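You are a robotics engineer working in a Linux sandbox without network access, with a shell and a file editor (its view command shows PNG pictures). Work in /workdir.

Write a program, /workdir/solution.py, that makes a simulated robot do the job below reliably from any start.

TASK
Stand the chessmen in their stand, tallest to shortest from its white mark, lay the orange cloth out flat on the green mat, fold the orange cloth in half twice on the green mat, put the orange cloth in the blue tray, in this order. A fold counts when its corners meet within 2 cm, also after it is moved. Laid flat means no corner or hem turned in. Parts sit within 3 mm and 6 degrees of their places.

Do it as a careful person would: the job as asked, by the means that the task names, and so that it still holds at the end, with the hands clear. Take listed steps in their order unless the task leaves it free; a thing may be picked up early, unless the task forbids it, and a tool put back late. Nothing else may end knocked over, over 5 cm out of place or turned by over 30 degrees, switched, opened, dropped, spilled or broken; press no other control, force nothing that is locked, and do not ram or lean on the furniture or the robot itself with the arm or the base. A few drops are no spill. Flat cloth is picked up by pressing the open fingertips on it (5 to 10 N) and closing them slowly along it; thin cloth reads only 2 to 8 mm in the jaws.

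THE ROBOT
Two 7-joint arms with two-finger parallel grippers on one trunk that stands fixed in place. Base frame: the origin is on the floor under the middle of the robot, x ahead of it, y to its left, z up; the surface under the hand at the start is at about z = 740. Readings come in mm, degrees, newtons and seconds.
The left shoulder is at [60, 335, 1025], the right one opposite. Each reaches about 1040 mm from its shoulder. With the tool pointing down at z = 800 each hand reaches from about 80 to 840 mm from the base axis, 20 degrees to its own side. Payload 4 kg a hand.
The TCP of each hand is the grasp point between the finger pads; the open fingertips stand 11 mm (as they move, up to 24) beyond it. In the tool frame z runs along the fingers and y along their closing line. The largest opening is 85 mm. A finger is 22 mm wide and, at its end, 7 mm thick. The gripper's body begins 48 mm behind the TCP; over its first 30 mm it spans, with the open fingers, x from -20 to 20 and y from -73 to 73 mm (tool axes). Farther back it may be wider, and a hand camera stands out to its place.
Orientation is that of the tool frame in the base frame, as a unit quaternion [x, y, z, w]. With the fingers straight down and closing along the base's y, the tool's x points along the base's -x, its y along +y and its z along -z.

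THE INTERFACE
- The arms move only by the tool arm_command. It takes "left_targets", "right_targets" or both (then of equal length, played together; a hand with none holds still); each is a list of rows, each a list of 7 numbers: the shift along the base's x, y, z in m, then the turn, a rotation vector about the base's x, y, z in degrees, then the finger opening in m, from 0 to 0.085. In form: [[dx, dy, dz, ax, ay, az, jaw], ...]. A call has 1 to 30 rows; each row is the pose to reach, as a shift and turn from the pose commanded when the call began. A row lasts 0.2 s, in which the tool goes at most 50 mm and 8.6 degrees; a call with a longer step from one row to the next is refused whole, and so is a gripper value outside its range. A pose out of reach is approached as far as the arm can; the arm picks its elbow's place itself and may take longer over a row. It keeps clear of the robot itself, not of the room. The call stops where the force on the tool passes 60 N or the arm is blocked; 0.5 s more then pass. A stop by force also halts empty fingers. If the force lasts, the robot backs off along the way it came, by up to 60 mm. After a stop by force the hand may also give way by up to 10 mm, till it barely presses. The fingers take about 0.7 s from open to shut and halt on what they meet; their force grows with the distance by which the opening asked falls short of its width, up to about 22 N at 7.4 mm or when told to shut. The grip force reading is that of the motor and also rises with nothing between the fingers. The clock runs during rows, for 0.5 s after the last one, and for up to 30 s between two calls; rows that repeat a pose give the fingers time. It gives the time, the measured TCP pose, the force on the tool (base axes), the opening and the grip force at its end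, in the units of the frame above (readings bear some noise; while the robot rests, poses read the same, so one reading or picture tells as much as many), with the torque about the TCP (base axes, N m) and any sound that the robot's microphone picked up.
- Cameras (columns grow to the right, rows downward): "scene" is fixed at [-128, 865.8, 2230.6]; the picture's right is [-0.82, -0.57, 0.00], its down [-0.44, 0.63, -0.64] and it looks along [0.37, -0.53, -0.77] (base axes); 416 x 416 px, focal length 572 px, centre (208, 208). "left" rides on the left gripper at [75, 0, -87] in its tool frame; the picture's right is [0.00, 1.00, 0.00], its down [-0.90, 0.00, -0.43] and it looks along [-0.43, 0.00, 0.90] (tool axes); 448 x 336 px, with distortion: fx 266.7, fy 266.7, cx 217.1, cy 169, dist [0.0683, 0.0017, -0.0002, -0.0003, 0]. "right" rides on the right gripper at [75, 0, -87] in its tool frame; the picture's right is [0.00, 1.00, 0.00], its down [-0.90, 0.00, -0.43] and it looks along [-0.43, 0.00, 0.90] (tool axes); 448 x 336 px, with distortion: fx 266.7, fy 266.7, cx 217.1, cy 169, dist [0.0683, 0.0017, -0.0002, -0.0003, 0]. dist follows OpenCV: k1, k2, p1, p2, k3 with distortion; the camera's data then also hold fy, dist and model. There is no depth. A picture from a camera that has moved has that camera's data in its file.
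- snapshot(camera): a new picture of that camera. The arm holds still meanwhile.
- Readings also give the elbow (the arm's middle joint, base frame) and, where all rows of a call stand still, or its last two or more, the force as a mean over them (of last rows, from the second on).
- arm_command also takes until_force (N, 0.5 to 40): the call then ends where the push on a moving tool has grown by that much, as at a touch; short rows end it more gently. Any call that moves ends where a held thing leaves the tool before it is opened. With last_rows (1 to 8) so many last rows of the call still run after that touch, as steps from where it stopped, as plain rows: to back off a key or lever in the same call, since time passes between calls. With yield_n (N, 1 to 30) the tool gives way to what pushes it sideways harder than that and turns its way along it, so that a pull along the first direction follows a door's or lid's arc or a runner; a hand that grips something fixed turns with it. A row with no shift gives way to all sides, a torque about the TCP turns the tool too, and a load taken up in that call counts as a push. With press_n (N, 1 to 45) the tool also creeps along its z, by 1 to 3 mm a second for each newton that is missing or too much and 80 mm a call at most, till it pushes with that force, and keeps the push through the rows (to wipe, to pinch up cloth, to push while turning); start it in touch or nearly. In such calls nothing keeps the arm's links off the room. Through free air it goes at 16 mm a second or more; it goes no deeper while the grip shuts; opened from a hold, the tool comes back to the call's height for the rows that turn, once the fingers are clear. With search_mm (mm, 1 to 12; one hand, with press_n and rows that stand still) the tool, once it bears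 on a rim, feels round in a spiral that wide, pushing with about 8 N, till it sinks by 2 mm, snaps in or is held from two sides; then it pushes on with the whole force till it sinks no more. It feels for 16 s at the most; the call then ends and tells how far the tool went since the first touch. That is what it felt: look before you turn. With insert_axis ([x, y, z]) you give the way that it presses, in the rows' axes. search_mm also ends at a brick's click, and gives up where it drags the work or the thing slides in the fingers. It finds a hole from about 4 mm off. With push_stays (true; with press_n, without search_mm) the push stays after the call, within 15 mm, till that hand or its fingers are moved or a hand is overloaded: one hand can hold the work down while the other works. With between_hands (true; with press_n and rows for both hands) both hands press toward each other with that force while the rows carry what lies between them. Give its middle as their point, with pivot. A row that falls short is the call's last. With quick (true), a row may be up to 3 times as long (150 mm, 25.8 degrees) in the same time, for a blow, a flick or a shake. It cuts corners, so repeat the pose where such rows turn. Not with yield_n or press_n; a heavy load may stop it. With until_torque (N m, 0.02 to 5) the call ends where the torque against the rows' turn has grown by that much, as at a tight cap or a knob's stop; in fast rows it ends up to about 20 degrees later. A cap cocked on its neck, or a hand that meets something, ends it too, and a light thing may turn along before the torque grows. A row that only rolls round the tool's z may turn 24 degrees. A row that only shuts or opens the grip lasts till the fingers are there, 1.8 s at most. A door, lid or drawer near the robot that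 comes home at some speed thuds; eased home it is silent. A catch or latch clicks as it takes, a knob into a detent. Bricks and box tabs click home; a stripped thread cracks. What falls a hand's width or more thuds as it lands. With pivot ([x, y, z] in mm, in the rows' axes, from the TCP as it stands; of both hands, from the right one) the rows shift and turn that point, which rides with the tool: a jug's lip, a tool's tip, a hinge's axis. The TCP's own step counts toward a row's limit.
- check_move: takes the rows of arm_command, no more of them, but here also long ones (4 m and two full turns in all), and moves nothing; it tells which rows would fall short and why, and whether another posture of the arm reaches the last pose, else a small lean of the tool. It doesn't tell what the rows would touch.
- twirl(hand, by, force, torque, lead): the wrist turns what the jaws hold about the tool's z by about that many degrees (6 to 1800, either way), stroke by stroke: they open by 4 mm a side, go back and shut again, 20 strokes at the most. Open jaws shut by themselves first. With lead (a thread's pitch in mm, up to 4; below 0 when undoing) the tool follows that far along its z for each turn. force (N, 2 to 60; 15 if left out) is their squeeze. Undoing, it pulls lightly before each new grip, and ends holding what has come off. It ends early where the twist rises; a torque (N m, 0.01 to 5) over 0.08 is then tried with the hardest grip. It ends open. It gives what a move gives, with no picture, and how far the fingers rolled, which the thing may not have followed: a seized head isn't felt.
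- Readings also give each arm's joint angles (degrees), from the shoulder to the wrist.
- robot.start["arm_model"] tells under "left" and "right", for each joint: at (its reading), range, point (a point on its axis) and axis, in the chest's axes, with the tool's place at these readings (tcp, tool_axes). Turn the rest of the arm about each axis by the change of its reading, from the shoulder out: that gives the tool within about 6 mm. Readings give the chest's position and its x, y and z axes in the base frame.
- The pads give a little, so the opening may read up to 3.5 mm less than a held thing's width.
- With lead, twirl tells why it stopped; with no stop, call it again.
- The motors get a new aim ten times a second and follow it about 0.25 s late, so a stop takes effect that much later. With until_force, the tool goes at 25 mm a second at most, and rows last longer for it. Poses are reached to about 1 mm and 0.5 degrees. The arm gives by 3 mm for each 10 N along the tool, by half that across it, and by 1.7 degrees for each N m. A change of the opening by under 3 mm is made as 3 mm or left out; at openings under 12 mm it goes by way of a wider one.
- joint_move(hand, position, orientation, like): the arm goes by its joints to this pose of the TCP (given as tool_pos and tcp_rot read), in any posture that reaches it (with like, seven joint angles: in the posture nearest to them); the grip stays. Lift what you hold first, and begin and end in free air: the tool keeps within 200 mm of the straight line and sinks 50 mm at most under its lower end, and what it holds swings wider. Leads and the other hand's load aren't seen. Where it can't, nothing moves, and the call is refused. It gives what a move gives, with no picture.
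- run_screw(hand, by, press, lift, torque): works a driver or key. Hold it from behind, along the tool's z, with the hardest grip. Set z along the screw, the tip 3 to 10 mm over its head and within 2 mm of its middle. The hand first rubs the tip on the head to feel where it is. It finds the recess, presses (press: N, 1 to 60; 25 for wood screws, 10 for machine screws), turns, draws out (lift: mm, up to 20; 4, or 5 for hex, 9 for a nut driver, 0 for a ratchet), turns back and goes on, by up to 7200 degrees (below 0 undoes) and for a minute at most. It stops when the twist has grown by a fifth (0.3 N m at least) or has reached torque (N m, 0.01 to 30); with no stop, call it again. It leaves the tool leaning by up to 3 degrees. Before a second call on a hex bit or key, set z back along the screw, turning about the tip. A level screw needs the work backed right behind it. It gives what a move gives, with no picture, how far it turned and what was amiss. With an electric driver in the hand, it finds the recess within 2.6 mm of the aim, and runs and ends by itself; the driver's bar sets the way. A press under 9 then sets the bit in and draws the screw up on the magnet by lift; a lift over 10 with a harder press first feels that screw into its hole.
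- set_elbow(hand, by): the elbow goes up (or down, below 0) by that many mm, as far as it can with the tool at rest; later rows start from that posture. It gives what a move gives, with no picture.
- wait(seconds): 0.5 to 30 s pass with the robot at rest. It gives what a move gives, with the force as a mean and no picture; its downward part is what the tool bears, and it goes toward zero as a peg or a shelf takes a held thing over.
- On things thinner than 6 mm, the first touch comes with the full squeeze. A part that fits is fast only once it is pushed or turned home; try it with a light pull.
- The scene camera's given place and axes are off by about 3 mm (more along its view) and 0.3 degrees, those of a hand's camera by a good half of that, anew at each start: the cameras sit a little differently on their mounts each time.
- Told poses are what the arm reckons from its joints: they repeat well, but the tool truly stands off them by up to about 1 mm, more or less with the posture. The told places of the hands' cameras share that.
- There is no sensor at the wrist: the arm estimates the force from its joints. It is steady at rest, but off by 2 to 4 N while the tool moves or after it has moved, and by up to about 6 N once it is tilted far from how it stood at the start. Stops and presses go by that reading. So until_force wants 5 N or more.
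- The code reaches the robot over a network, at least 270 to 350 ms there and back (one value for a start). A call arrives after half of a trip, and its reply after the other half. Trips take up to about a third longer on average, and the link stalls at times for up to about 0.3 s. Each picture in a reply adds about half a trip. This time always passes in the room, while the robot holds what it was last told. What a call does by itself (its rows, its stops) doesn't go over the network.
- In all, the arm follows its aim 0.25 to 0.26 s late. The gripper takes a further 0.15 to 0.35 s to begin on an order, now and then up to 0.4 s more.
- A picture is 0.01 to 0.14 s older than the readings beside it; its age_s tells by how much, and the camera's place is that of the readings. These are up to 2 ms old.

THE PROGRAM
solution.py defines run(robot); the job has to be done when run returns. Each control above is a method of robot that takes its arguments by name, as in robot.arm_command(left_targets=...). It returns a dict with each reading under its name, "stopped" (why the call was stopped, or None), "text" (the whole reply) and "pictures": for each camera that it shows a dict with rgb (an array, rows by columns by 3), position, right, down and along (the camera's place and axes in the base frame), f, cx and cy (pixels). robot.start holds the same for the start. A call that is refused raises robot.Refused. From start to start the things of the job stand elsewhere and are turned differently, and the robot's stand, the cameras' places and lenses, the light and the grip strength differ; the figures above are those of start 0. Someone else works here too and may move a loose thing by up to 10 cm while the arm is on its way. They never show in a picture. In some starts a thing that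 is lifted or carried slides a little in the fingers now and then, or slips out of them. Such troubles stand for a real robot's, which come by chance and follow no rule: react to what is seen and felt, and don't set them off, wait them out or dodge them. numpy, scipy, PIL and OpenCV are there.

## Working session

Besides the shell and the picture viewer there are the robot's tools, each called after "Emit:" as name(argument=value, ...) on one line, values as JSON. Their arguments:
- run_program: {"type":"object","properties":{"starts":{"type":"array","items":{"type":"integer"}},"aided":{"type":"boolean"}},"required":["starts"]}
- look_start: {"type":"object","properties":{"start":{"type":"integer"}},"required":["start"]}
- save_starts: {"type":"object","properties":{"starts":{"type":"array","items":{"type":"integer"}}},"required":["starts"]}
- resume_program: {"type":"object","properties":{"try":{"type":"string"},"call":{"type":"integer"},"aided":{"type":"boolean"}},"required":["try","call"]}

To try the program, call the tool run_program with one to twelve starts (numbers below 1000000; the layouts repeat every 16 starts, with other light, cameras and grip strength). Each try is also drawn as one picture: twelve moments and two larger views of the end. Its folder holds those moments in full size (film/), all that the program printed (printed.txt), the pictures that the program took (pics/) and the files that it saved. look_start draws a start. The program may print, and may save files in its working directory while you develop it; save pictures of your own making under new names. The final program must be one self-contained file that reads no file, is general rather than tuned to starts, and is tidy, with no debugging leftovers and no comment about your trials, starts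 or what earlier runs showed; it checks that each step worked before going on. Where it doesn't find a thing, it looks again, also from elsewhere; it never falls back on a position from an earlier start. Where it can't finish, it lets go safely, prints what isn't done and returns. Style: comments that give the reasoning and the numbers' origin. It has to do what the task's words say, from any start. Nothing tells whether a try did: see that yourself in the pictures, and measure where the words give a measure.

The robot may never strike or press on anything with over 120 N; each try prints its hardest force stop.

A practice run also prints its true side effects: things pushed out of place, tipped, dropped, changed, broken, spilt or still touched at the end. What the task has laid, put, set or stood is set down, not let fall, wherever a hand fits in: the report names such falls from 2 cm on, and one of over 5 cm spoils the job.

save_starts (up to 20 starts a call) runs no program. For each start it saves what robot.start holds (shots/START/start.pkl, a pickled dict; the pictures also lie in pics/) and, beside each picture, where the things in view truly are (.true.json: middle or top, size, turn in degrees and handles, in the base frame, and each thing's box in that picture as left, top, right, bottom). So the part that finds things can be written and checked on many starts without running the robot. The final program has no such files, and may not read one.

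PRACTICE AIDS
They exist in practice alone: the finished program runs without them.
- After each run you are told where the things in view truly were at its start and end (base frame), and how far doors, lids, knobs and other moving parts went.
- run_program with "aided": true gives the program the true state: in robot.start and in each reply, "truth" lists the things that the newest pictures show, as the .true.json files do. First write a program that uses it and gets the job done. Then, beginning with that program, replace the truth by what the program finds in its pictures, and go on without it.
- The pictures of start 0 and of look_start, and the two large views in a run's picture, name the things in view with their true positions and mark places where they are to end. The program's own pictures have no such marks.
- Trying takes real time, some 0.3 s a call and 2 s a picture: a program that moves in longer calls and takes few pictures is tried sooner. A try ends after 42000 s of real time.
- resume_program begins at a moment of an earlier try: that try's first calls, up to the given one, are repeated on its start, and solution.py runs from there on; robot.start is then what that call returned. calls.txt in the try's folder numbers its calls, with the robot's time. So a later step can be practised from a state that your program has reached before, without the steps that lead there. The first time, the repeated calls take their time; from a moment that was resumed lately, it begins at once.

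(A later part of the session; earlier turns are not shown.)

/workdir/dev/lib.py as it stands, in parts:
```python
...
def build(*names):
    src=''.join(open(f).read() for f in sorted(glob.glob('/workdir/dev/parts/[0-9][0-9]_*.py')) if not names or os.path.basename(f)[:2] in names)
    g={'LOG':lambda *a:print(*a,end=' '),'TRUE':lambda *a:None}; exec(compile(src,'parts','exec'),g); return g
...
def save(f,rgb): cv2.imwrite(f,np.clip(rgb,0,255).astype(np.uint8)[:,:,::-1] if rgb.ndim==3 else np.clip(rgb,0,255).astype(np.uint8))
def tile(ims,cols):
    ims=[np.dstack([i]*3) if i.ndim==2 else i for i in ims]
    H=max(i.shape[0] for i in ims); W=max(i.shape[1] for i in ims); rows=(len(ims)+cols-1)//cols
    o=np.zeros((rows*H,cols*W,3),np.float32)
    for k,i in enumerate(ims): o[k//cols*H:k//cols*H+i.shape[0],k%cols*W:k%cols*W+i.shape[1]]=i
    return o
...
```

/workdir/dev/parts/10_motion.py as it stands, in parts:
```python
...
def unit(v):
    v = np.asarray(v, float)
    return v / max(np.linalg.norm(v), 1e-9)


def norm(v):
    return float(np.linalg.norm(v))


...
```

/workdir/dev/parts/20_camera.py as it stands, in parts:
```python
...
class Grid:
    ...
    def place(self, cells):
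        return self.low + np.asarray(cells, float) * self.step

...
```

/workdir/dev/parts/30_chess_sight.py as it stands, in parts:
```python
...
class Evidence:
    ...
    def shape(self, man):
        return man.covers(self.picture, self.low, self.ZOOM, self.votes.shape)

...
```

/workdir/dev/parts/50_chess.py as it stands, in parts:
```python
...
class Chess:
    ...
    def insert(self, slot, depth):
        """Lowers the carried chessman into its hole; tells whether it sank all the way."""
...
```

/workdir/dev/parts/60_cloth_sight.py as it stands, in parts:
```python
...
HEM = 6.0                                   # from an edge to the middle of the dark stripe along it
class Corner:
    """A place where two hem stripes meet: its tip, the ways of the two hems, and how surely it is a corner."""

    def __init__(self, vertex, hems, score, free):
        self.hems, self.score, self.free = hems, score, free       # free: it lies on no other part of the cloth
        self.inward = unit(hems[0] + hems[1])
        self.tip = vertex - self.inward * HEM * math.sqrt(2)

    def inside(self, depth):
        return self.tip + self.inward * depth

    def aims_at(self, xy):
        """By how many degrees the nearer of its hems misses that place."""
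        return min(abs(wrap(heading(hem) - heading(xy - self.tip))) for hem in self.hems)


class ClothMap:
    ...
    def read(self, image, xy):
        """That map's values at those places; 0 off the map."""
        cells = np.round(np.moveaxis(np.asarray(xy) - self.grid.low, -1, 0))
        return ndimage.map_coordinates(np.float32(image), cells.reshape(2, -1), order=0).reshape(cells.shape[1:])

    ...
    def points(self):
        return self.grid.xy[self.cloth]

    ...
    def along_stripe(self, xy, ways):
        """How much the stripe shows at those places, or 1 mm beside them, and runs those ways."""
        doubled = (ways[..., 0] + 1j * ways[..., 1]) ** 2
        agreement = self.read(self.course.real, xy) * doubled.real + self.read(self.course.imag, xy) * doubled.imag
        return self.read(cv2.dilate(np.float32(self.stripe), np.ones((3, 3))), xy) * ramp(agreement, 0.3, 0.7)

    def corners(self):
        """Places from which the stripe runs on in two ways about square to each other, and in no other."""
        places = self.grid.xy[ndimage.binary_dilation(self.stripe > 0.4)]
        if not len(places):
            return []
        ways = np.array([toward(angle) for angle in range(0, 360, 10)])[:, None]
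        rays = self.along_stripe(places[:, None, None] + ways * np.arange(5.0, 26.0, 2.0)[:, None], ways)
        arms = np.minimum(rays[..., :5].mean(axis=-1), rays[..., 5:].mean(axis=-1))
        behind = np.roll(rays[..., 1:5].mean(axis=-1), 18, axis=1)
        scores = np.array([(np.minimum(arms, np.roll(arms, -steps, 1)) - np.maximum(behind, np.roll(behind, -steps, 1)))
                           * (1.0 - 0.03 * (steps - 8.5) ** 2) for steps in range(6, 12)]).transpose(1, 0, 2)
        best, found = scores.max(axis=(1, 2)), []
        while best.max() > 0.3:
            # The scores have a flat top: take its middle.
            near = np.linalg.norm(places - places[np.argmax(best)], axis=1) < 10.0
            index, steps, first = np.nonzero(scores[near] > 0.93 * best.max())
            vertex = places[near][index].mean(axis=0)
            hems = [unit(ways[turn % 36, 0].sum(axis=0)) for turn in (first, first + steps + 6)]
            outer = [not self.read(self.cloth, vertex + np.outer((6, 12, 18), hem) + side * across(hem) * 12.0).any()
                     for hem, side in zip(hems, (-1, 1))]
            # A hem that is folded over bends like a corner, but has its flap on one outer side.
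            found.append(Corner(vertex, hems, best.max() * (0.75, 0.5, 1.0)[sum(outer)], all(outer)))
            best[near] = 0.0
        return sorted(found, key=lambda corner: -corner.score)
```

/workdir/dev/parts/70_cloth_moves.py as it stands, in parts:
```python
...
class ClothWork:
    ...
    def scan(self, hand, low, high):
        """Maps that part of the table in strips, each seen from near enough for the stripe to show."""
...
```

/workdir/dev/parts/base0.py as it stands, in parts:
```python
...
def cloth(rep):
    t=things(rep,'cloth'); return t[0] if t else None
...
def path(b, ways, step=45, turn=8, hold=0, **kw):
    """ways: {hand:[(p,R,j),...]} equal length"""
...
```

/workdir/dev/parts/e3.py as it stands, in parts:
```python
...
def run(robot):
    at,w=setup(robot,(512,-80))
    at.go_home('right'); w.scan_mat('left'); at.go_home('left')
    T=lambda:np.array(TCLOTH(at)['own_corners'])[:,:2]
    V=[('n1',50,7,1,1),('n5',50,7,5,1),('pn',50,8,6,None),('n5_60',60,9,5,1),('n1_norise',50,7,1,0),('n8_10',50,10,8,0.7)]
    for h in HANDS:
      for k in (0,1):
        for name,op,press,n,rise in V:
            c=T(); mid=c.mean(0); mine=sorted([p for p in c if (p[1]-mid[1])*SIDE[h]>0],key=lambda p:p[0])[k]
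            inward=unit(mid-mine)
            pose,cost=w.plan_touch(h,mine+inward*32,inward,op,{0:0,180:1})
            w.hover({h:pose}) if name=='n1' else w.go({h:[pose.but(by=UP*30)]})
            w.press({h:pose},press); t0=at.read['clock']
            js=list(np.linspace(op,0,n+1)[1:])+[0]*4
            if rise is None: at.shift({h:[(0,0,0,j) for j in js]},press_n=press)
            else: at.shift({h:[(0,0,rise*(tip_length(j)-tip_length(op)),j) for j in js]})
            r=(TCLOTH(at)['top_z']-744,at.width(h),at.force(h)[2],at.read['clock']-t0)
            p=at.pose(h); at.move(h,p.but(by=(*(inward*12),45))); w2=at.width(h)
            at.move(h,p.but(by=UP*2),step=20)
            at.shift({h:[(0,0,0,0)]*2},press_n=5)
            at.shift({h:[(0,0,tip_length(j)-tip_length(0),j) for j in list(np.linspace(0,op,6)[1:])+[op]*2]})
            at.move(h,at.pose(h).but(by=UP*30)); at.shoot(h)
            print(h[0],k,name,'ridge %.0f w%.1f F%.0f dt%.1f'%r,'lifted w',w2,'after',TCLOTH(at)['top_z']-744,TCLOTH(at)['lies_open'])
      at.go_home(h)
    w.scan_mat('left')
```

```bash
cd /workdir; ls runs/033_start14; grep -n "" runs/033_start14/calls.txt | sed -n 1,80p | cut -c1-100 | tr '\n' ';'; echo; cat runs/033_start14/log.txt | cut -c1-230 | sed -n 1,70p
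```

```text
calls.txt
film
film.png
log.txt
map_001_scan.jpg
map_001_scan.pkl
map_002_close.jpg
map_003_scan.jpg
map_003_scan.pkl
map_004_close.jpg
map_005_scan.jpg
map_005_scan.pkl
map_006_close.jpg
map_007_scan.jpg
map_007_scan.pkl
map_008_close.jpg
map_009_close.jpg
map_010_scan.jpg
map_010_scan.pkl
map_011_close.jpg
map_012_scan.jpg
map_012_scan.pkl
map_013_close.jpg
map_014_scan.jpg
map_014_scan.pkl
map_015_close.jpg
map_016_scan.jpg
map_016_scan.pkl
map_017_scan.jpg
map_017_scan.pkl
map_018_scan.jpg
map_018_scan.pkl
pics
printed.txt
solution.py
1:1 8.7 s joint_move;2:2 12.5 s joint_move;3:3 14.7 s arm_command;4:4 15.1 s snapshot;5:5 17.6 s arm_command;6:6 18.0 s snapshot;7:7 20.2 s arm_command;8:8 20.6 s snapshot;9:9 22.8 s arm_command;10:10 23.2 s snapshot;11:11 25.6 s joint_move;12:12 27.4 s arm_command;13:13 27.8 s snapshot;14:14 30.5 s arm_command;15:15 31.0 s snapshot;16:16 34.3 s arm_command;17:17 34.7 s snapshot;18:18 37.7 s arm_command;19:19 38.1 s snapshot;20:20 43.0 s joint_move;21:21 45.1 s arm_command;22:22 45.4 s snapshot;23:23 47.6 s arm_command;24:24 48.0 s snapshot;25:25 50.2 s arm_command;26:26 50.6 s snapshot;27:27 53.4 s arm_command;28:28 53.8 s snapshot;29:29 58.0 s arm_command;30:30 58.4 s snapshot;31:31 60.1 s arm_command;32:32 60.5 s snapshot;33:33 64.5 s arm_command;34:34 64.8 s snapshot;35:35 66.6 s arm_command;36:36 68.0 s arm_command;37:37 69.3 s arm_command;38:38 70.8 s arm_command;39:39 72.6 s arm_command;40:40 78.1 s arm_command;41:41 80.2 s arm_command;42:42 85.7 s arm_command;43:43 86.8 s arm_command;44:44 90.0 s arm_command;45:45 90.4 s snapshot;46:46 92.2 s arm_command;47:47 92.6 s snapshot;48:48 94.5 s arm_command;49:49 95.0 s snapshot;50:50 98.9 s arm_command;51:51 99.3 s snapshot;52:52 101.1 s arm_command;53:53 102.5 s arm_command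;54:54 103.7 s arm_command;55:55 105.1 s arm_command;56:56 108.8 s arm_command;57:57 114.4 s arm_command;58:58 116.7 s arm_command;59:59 119.7 s arm_command;60:60 124.4 s arm_command;61:61 127.6 s arm_command;62:62 129.6 s arm_command;63:63 131.1 s arm_command;64:64 142.3 s joint_move;65:65 144.2 s arm_command;66:66 146.6 s arm_command;67:67 146.9 s snapshot;68:68 148.9 s arm_command;69:69 149.2 s snapshot;70:70 151.3 s arm_command;71:71 151.7 s snapshot;72:72 157.4 s arm_command;73:73 157.8 s snapshot;74:74 159.5 s arm_command;75:75 160.8 s arm_command;76:76 162.1 s arm_command;77:77 163.5 s arm_command;78:78 165.5 s arm_command;79:79 168.4 s arm_command;80:80 170.4 s arm_command;
mat [[561.5 20. ] 0.20] leaflet [[740. 324.] 0.00]
  go t58 r [745 -301 944] y-0 l0 F [-2.2 -0.6 -1.5] w85.2
  go t60 r [802 -302 947] y0 l10 F [-2.2 0.4 -0.8] w85.2
MAP 1 scan t60 open 0.34 [[[824 -213] 0.99 F e3] [[764 -294] 0.61  e59] [[785 -307] 0.54  e70] [[811 -276] 0.45  e64] [[788 -309] 0.37  e72]] | [[[725 -247 741] [720 -333 758] [920 -340 741] [826 -214 744]] 790.00 0.32]
  go t64 r [837 -230 862] y-53 l28 F [-0.8 3.1 -0.6] w50.4
MAP 2 close t64 open 0.13 [[[823 -213] 0.99 F e3] [[825 -239] 0.30  e25]] | [[[725 -247 741] [720 -333 758] [920 -340 741] [826 -214 744]] 790.00 0.32]
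  go t67 r [837 -231 863] y-51 l27 F [-1.4 2.2 -0.8] w50.0
  go t68 r [837 -230 789] y-51 l26 F [-1.3 1.6 -1.4] w50.4
  go t69 r [838 -230 766] y-51 l26 F [-2.9 2. 0.8] w50.4
  press t71 r [840 -232 765] y-52 l26 F [-3.9 2.2 3.7] w50.4
  pinch t73 r [839 -231 768] y-52 l26 F [-3.6 0.6 3. ] w2.0
  go t80 r [424 150 1187] y-45 l13 F [-0.3 1.5 -1. ] w2.0
  go t87 r [727 -144 802] y-45 l0 F [-0.7 0.4 0.8] w2.0
  go t90 l [420 20 944] y-0 l0 F [1.3 0.7 -1. ] w85.2
  go t92 l [529 21 943] y0 l0 F [0.5 -0.1 -0.5] w85.2
  go t94 l [637 19 944] y0 l0 F [0.9 0.2 -0.7] w85.2
MAP 3 scan t94 open 0.43 [[[402 49] 0.99 F e5] [[579 69] 0.71  e1] [[579 72] 0.55  e4]] | [[[578 68 760] [407 48 745] [535 25 746] [717 -120 794]] 794.00 0.44]
  go t99 l [573 38 860] y79 l0 F [0.3 0.5 -1.5] w50.4
MAP 4 close t99 open 0.15 [[[579 70] 0.74  e2] [[579 72] 0.48  e4]] | [[[578 68 760] [407 48 745] [535 25 746] [717 -120 794]] 794.00 0.44]
  go t101 l [577 38 860] y86 l0 F [-0.1 -0.2 -1.2] w50.4
  go t102 l [577 37 790] y86 l0 F [0.4 -0.2 -0.1] w50.4
  go t104 l [576 38 768] y86 l0 F [-0.4 1.4 2.4] w50.4
  press t105 l [576 38 767] y86 l0 F [-1.3 1.8 6.4] w50.8
  pinch t109 l [578 38 771] y85 l1 F [3.1 1.3 7.3] w5.6
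lay True {'left': 45.0, 'right': -225.0} 129.18
  go t117 l [377 121 1089] y45 l12 F [0.5 1.7 -0.8] w2.4 r [377 -82 1088] y-225 l12 F [-0.7 -0.9 -0.2] w2.0
  taut t120 l [376 137 1089] y45 l12 F [1. -0.8 -0.9] w2.8 r [376 -99 1089] y-225 l12 F [-2. 3.3 -0.7] w2.0
span 222.34
  go t124 l [696 137 779] y45 l12 F [0.2 -0.5 -1.7] w2.8 r [697 -95 780] y-225 l12 F [-3.4 3.2 3.2] w2.0
  go t130 l [696 137 864] y45 l12 F [0.8 0.5 0.1] w49.6 r [697 -95 860] y-225 l12 F [-1.4 2.7 0.4] w50.0
  go t144 l [696 137 865] y45 l12 F [0.2 0.6 -0.7] w49.6
  go t147 l [668 20 944] y-0 l0 F [0.1 1.2 -2.2] w85.2
  go t149 l [571 20 944] y0 l0 F [1.4 1.1 -0.2] w85.2
  go t151 l [435 20 944] y0 l0 F [0.7 1.7 -0.6] w85.2
MAP 5 scan t151 open 0.83 [[[444 158] 0.99 F e4] [[451 -135] 0.99 F e4]] | [[[717 153 757] [447 155 748] [455 -136 745] [727 -112 750]] 771.00 0.86]
  go t157 l [466 133 859] y131 l0 F [-0.1 0.8 -0.7] w50.4
MAP 6 close t157 open 0.09 [[[447 155] 0.99 F e0]] | [[[717 153 757] [447 155 748] [455 -136 745] [727 -112 750]] 771.00 0.86]
  go t160 l [469 132 859] y132 l0 F [1.4 1.7 -1.1] w50.4
  go t161 l [467 130 789] y132 l0 F [1.1 -0.1 -0.6] w50.4
  go t162 l [469 132 767] y132 l0 F [0.6 0.3 -1. ] w50.4
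  press t164 l [470 132 766] y132 l0 F [-2.7 1.6 8.9] w50.8
  pinch t166 l [470 131 770] y132 l0 F [-1.9 -0.2 8.2] w0.4
LOOK AGAIN the fingers took no cloth
  go t194 r [489 22 944] y-0 l0 F [-0.7 0.7 -1.6] w84.8
  go t196 r [594 18 944] y-0 l0 F [0. 1.2 -2.6] w84.8
  go t198 r [651 20 945] y0 l0 F [0.7 0.4 -0.4] w84.8
MAP 7 scan t198 open 0.87 [[[440 -121] 0.99 F e4] [[445 157] 0.99 F e2] [[719 163] 0.93 F e7] [[471 92] 0.61  e69]] | [[[715 158 751] [444 155 748] [442 -118 745] [727 -114 749]] 769.00 0.86]
  go t209 l [468 135 859] y136 l0 F [0.4 1.3 -1.9] w50.4
MAP 8 close t209 open 0.08 [[[445 152] 0.99 F e3]] | [[[715 158 751] [444 155 748] [442 -118 745] [727 -114 749]] 769.00 0.86]
  go t211 l [468 131 860] y137 l0 F [0.3 1.7 -1.7] w50.4
  go t212 l [468 131 790] y137 l0 F [0.3 0.6 -0.9] w50.4
  go t213 l [468 131 767] y137 l0 F [0.7 0.9 -1.7] w50.4
  press t215 l [468 130 766] y137 l0 F [-2.1 2.7 8.3] w51.2
  pinch t218 l [469 130 770] y137 l0 F [0.7 0.5 7.7] w3.6
  go t221 r [463 -100 859] y-137 l0 F [0.3 0.6 -1.7] w50.0
MAP 9 close t221 open 0.09 [[[440 -119] 0.99 F e2]] | [[[714 160 748] [442 153 749] [441 -117 745] [727 -114 749]] 769.00 0.84]
  go t223 r [464 -98 860] y-138 l0 F [-0.2 1. -1.8] w50.0
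  go t225 r [464 -97 790] y-138 l0 F [-0.2 0.3 0.4] w50.0
  go t226 r [464 -98 767] y-137 l0 F [-0.6 1. 0.9] w50.0
  press t227 r [464 -98 766] y-137 l0 F [-2.5 -0.2 8.6] w50.4
  pinch t229 r [465 -96 770] y-137 l0 F [-1.8 2.6 6.5] w4.4
lay False {'left': 135.0, 'right': -135.0} 88.83
  go t233 l [708 125 1084] y135 l15 F [-0.3 2. 0.3] w2.8 r [707 -85 1086] y-135 l17 F [-1.7 -0.3 -1. ] w2.4
  taut t236 l [708 143 1090] y135 l15 F [0.3 -1.6 -1. ] w3.2 r [708 -102 1090] y-135 l16 F [-0.2 3. -0.4] w2.4
span 229.99
  go t241 l [396 140 779] y135 l12 F [0.3 0.6 -0.1] w3.2 r [397 -101 779] y-135 l12 F [0.3 2.5 0. ] w2.4
  go t244 l [397 141 865] y135 l12 F [0.3 1.8 -1.1] w50.0 r [397 -101 865] y-135 l12 F [-0.2 1. -1.5] w50.4
  go t257 l [434 20 943] y-0 l0 F [0.9 0.1 -2.2] w85.2
  go t260 l [571 21 944] y-0 l0 F [0.4 1.7 -1. ] w85.2
  go t262 l [669 19 944] y0 l0 F [-0.9 1.6 -0.9] w85.2
```

```bash
cd /workdir; cat dev/lib.py dev/c1.py | head -70; ls runs/034_start0 | head; grep MAP runs/034_start0/log.txt | cut -c1-400
```

```text
import json,glob,sys,os,pickle,re
import numpy as np, cv2
def build(*names):
    src=''.join(open(f).read() for f in sorted(glob.glob('/workdir/dev/parts/[0-9][0-9]_*.py')) if not names or os.path.basename(f)[:2] in names)
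    g={'LOG':lambda *a:print(*a,end=' '),'TRUE':lambda *a:None}; exec(compile(src,'parts','exec'),g); return g
def shot(f):
    f=f.rsplit('.',1)[0] if f.endswith(('.png','.json')) else f
    d=json.load(open(f+'.json')); d['rgb']=cv2.imread(f+'.png')[:,:,::-1].copy(); return d
def save(f,rgb): cv2.imwrite(f,np.clip(rgb,0,255).astype(np.uint8)[:,:,::-1] if rgb.ndim==3 else np.clip(rgb,0,255).astype(np.uint8))
def tile(ims,cols):
    ims=[np.dstack([i]*3) if i.ndim==2 else i for i in ims]
    H=max(i.shape[0] for i in ims); W=max(i.shape[1] for i in ims); rows=(len(ims)+cols-1)//cols
    o=np.zeros((rows*H,cols*W,3),np.float32)
    for k,i in enumerate(ims): o[k//cols*H:k//cols*H+i.shape[0],k%cols*W:k%cols*W+i.shape[1]]=i
    return o
np.set_printoptions(precision=1,suppress=True,linewidth=200)
def survey(run,G):
    out=pickle.load(open(glob.glob(f'/workdir/runs/{run}')[0]+'/survey.pkl','rb'))
    gains={h:G['white_balance']([o[2] for o in out if o[0]==h][:4]) for h in('left','right')}
    pics=[(o[0],G['Picture'](o[2],o[1],gains[o[0]])) for o in out]
    T={}
    for o in out:
        for t in o[3]: T[(t['name'],tuple(t.get('centre',t.get('top'))))]=t
    return pics,list(T.values()),gains
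def up(im): return np.ascontiguousarray(im[::-1,::-1])
def draw(m,cs=None,truth=None,G=None):
    a=np.ascontiguousarray(m.rgb.copy()); b=np.dstack([m.stripe*255]*3).astype(np.float32); b[...,2]=np.maximum(b[...,2],m.cloth*90); b=np.ascontiguousarray(b)
    px=lambda p:tuple(int(round(v)) for v in (np.array(p[:2])-m.grid.low)[::-1])
    for c in (m.corners() if cs is None else cs):
        col=(0,255,0) if c.free else (0,255,255)
        for h in c.hems: cv2.line(a,px(c.tip),px(c.tip+h*22),col,1)
        cv2.putText(a,'%.2f'%c.score,px(c.tip+[-4,4]),0,0.45,(255,255,255),1)
    for t in (truth if truth is not None else []):
        for im in(a,b): cv2.circle(im,px(t),4,(255,0,255),1)
    return a,b
import sys,time; sys.path.insert(0,'/workdir/dev')
from lib import *
G=build('10','20','25','60')
fs=['005_start0/pics/025_left','006_start0/pics/048_left','007_start0/pics/069_left','003_start0/pics/002_right','027_start20/pics/003_right','027_start21/pics/003_right','027_start22/pics/003_right','014_start0/pics/105_left']
ims=[]
for f in fs:
    s=shot('/workdir/runs/'+f); r=f.split('/')[0]; r='003_start0' if r.endswith('start0') else r
    g=G['white_balance']([shot('/workdir/runs/'+r+'/pics/000_'+f.split('_')[-1])])
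    p=G['Picture'](s,85 if '002' not in f else 36,g)
    o=G['orange'](p.soft)*p.free
    m=G['largest'](o>0.5); ys,xs=np.nonzero(m); r=p.rays(np.c_[xs,ys]); P=p.position+r*((746-p.position[2])/r[:,2:])
    c=(P.min(0)+P.max(0))[:2]/2
    t=time.time(); M=G['ClothMap']([p],c-200,c+200); cs=M.corners(); print(f,'%.2f'%(time.time()-t),(np.median(M.rgb[M.cloth],axis=0)/np.median(M.rgb[M.cloth][:,0])*100),M.openness)
    ims+=draw(M,cs)
save('dev/v.png',tile(ims,4))
calls.txt
film
film.png
log.txt
map_001_scan.jpg
map_001_scan.pkl
map_002_scan.jpg
map_002_scan.pkl
pics
printed.txt
MAP 1 scan t173 open 0.97 [[[354 77] 0.99 F e5] [[359 -222] 0.99 F e3] [[649 67] 0.99 F e2] [[653 -225] 0.99 F e2]] | [[[356 73 754] [650 65 745] [652 -224 750] [357 -220 751]] 754.00 0.99]
MAP 2 scan t726 open 0.64 [[[347 21] 0.99 F e1] [[639 8] 0.99 F e1] [[523 -200] 0.21  e53]] | [[[347 21 748] [639 7 745] [530 -252 748] [447 -245 745]] 787.00 0.66]
```

```bash
cd /workdir; cat >> dev/parts/60_cloth_sight.py <<'E'


class Outline:
    """The rim of a cloth that lies mostly open: its four corners, and where it is a fold instead of a hem."""

    def __init__(self, cloth):
        self.cloth = cloth
        rims, _ = cv2.findContours(np.uint8(cloth.cloth), cv2.RETR_EXTERNAL, cv2.CHAIN_APPROX_NONE)
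        rim = cloth.grid.place(max(rims, key=len)[:, 0, ::-1])          # runs with the cloth on its left
        self.points = ndimage.gaussian_filter1d(rim, 2.0, axis=0, mode="wrap")
        ways = ndimage.gaussian_filter1d(rim, 5.0, axis=0, order=1, mode="wrap")
        self.ways = ways / (np.linalg.norm(ways, axis=1, keepdims=True) + 1e-9)
        self.inward = self.ways[:, ::-1] * (-1.0, 1.0)
        self.corners = self.find_corners()
        self.hem = self.stripe_within(2.0, 12.0)
        for corner in self.corners:
            self.hem |= corner.free & (np.linalg.norm(self.points - corner.tip, axis=1) < 16.0)
        self.hem = ndimage.median_filter(self.hem, 15, mode="wrap")

    def stripe_within(self, near, far):
        """For each point of the rim, whether the stripe runs alongside, that far inside it."""
        places = self.points[:, None] + self.inward[:, None] * np.arange(near, far)[:, None]
        return self.cloth.along_stripe(places, self.ways[:, None]).max(axis=1) > 0.3

    def find_corners(self):
        """Those of the largest quadrilateral in the rim, anticlockwise from the far left one."""
        hull = cv2.approxPolyDP(cv2.convexHull(np.float32(self.points)), 1.0, True)[:, 0].astype(float)
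        arms = hull[None] - hull[:, None]
        areas = arms[:, :, None, 0] * arms[:, None, :, 1] - arms[:, :, None, 1] * arms[:, None, :, 0]
        first, third = np.unravel_index(np.argmax(areas.max(axis=2) - areas.min(axis=2)), areas.shape[:2])
        tips = hull[[first, areas[first, third].argmin(), third, areas[first, third].argmax()]]
        tips = np.roll(tips, -np.argmax((tips - tips[[2, 3, 0, 1]]).sum(axis=1)), axis=0)
        sharp, corners = [corner for corner in self.cloth.corners() if corner.free and corner.score > 0.6], []
        for before, tip, after in zip(np.roll(tips, 1, axis=0), tips, np.roll(tips, -1, axis=0)):
            blunt = Corner(tip, [unit(after - tip), unit(before - tip)], 0.0, False)
            corners.append(next((corner for corner in sharp if norm(corner.tip - tip) < 20.0
                                 and corner.inward @ blunt.inward > 0.7), blunt))
        return corners

    @property
    def tips(self):
        return np.array([corner.tip for corner in self.corners])

    @property
    def sides(self):
        return np.linalg.norm(np.roll(self.tips, -1, axis=0) - self.tips, axis=1)

    def folds(self):
        """The stretches of the rim that show no stripe, as indices of their points, the longest first."""
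        order = np.roll(np.arange(len(self.hem)), -np.argmax(self.hem))
        labels, count = ndimage.label(~self.hem[order])
        return sorted((order[labels == label] for label in range(1, count + 1)), key=len, reverse=True)
E
python3 - <<'E'
import re
f='/workdir/dev/parts/60_cloth_sight.py'; s=open(f).read()
s=s.replace('''    """A place where two hem stripes meet: its tip, the ways of the two hems, and how surely it is a corner."""

    def __init__(self, vertex, hems, score, free):
        self.hems, self.score, self.free = hems, score, free       # free: it lies on no other part of the cloth
        self.inward = unit(hems[0] + hems[1])
        self.tip = vertex - self.inward * HEM * math.sqrt(2)
''','''    """A corner's tip, the ways of its two hems, how surely it is a corner, and whether nothing lies under it."""

    def __init__(self, tip, hems, score, free):
        self.tip, self.hems, self.score, self.free = tip, hems, score, free
        self.inward = unit(hems[0] + hems[1])
''')
s=s.replace('''            found.append(Corner(vertex, hems, best.max()''','''            tip = vertex - unit(hems[0] + hems[1]) * HEM * math.sqrt(2)
            found.append(Corner(tip, hems, best.max()''')
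open(f,'w').write(s)
E
cat >> dev/lib.py <<'E'
def loadmap(f,G):
    d=pickle.load(open(f,'rb')); pics=[]
    for p in d['pics']:
        q=object.__new__(G['Picture']); q.__dict__.update(p); q.rgb=np.float32(q.rgb); q.free=np.float32(q.free); q.soft=cv2.GaussianBlur(q.rgb,(0,0),0.7); pics.append(q)
    return G['ClothMap'](pics,d['low'],d['low']+np.array(d['shape'])-0.01),d
def draw_outline(m,o,truth=None):
    a=np.ascontiguousarray(m.rgb.copy()*1.25)
    px=lambda p:tuple(int(round(v)) for v in (np.array(p[:2])-m.grid.low)[::-1])
    for p,n,h in zip(o.points,o.inward,o.hem):
        if not h: cv2.circle(a,px(p-n*3),1,(255,0,0),-1)
    for c in o.corners:
        for h in c.hems: cv2.line(a,px(c.tip-c.inward*4),px(c.tip-c.inward*4+h*22),(0,255,0) if c.free else (0,255,255),1)
    for t in (truth if truth is not None else []): cv2.circle(a,px(t),4,(255,0,255),1)
    return a
E
cat > dev/o1.py <<'E'
import sys,time; sys.path.insert(0,'/workdir/dev')
from lib import *
G=build('10','20','25','60'); ims=[]
for f in sorted(sum([glob.glob(f'/workdir/runs/{r}*/map_*scan.pkl') for r in sys.argv[1].split(',')],[])):
    if f.endswith(('0/map_012_scan.pkl','0/map_013_scan.pkl','0/map_014_scan.pkl')): continue
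    m,d=loadmap(f,G)
    if m.openness<0.6: continue
    t=time.time(); o=G['Outline'](m)
    print(f[14:-9],'%.2f'%m.openness,o.sides,[len(x) for x in o.folds()],'%.2fs'%(time.time()-t))
    a=draw_outline(m,o,d['truth']['own_corners']); cv2.putText(a,f[14:-9],(3,16),0,0.5,(255,255,255),1); ims.append(a[15:-15,15:-15])
save('dev/v.png',tile(ims,4))
E
python3 dev/o1.py 033,034
```

```text
033_start0/map_010 0.78 [274.  281.  258.2 255.4] [284, 35, 26, 8] 0.20s
033_start0/map_015 0.80 [277.2 271.1 264.5 256.3] [282] 0.18s
033_start1/map_006 0.61 [268.8 266.7 275.6 141.6] [166, 59, 38] 0.12s
033_start1/map_010 0.81 [251.1 267.7 279.7 283.9] [149, 40, 30, 13] 0.18s
033_start14/map_005 0.83 [271.3 293.2 277.7 267.5] [24, 20, 8] 0.28s
033_start14/map_007 0.87 [274.3 278.4 291.4 276.5] [46] 0.22s
033_start14/map_010 0.72 [247.1 255.  269.  284.7] [217, 193] 0.15s
033_start14/map_014 0.80 [270.6 282.3 271.9 239.5] [262, 109, 23] 0.14s
033_start2/map_011 0.69 [281.9 250.7 267.9 191.4] [217, 57] 0.18s
033_start6/map_017 0.80 [271.6 277.5 281.2 252.1] [255, 12, 10] 0.24s
034_start0/map_001 0.97 [294.7 299.2 294.5 291.3] [] 0.26s
034_start0/map_002 0.64 [292.7 271.4 108.2 277.6] [40, 40] 0.27s
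```

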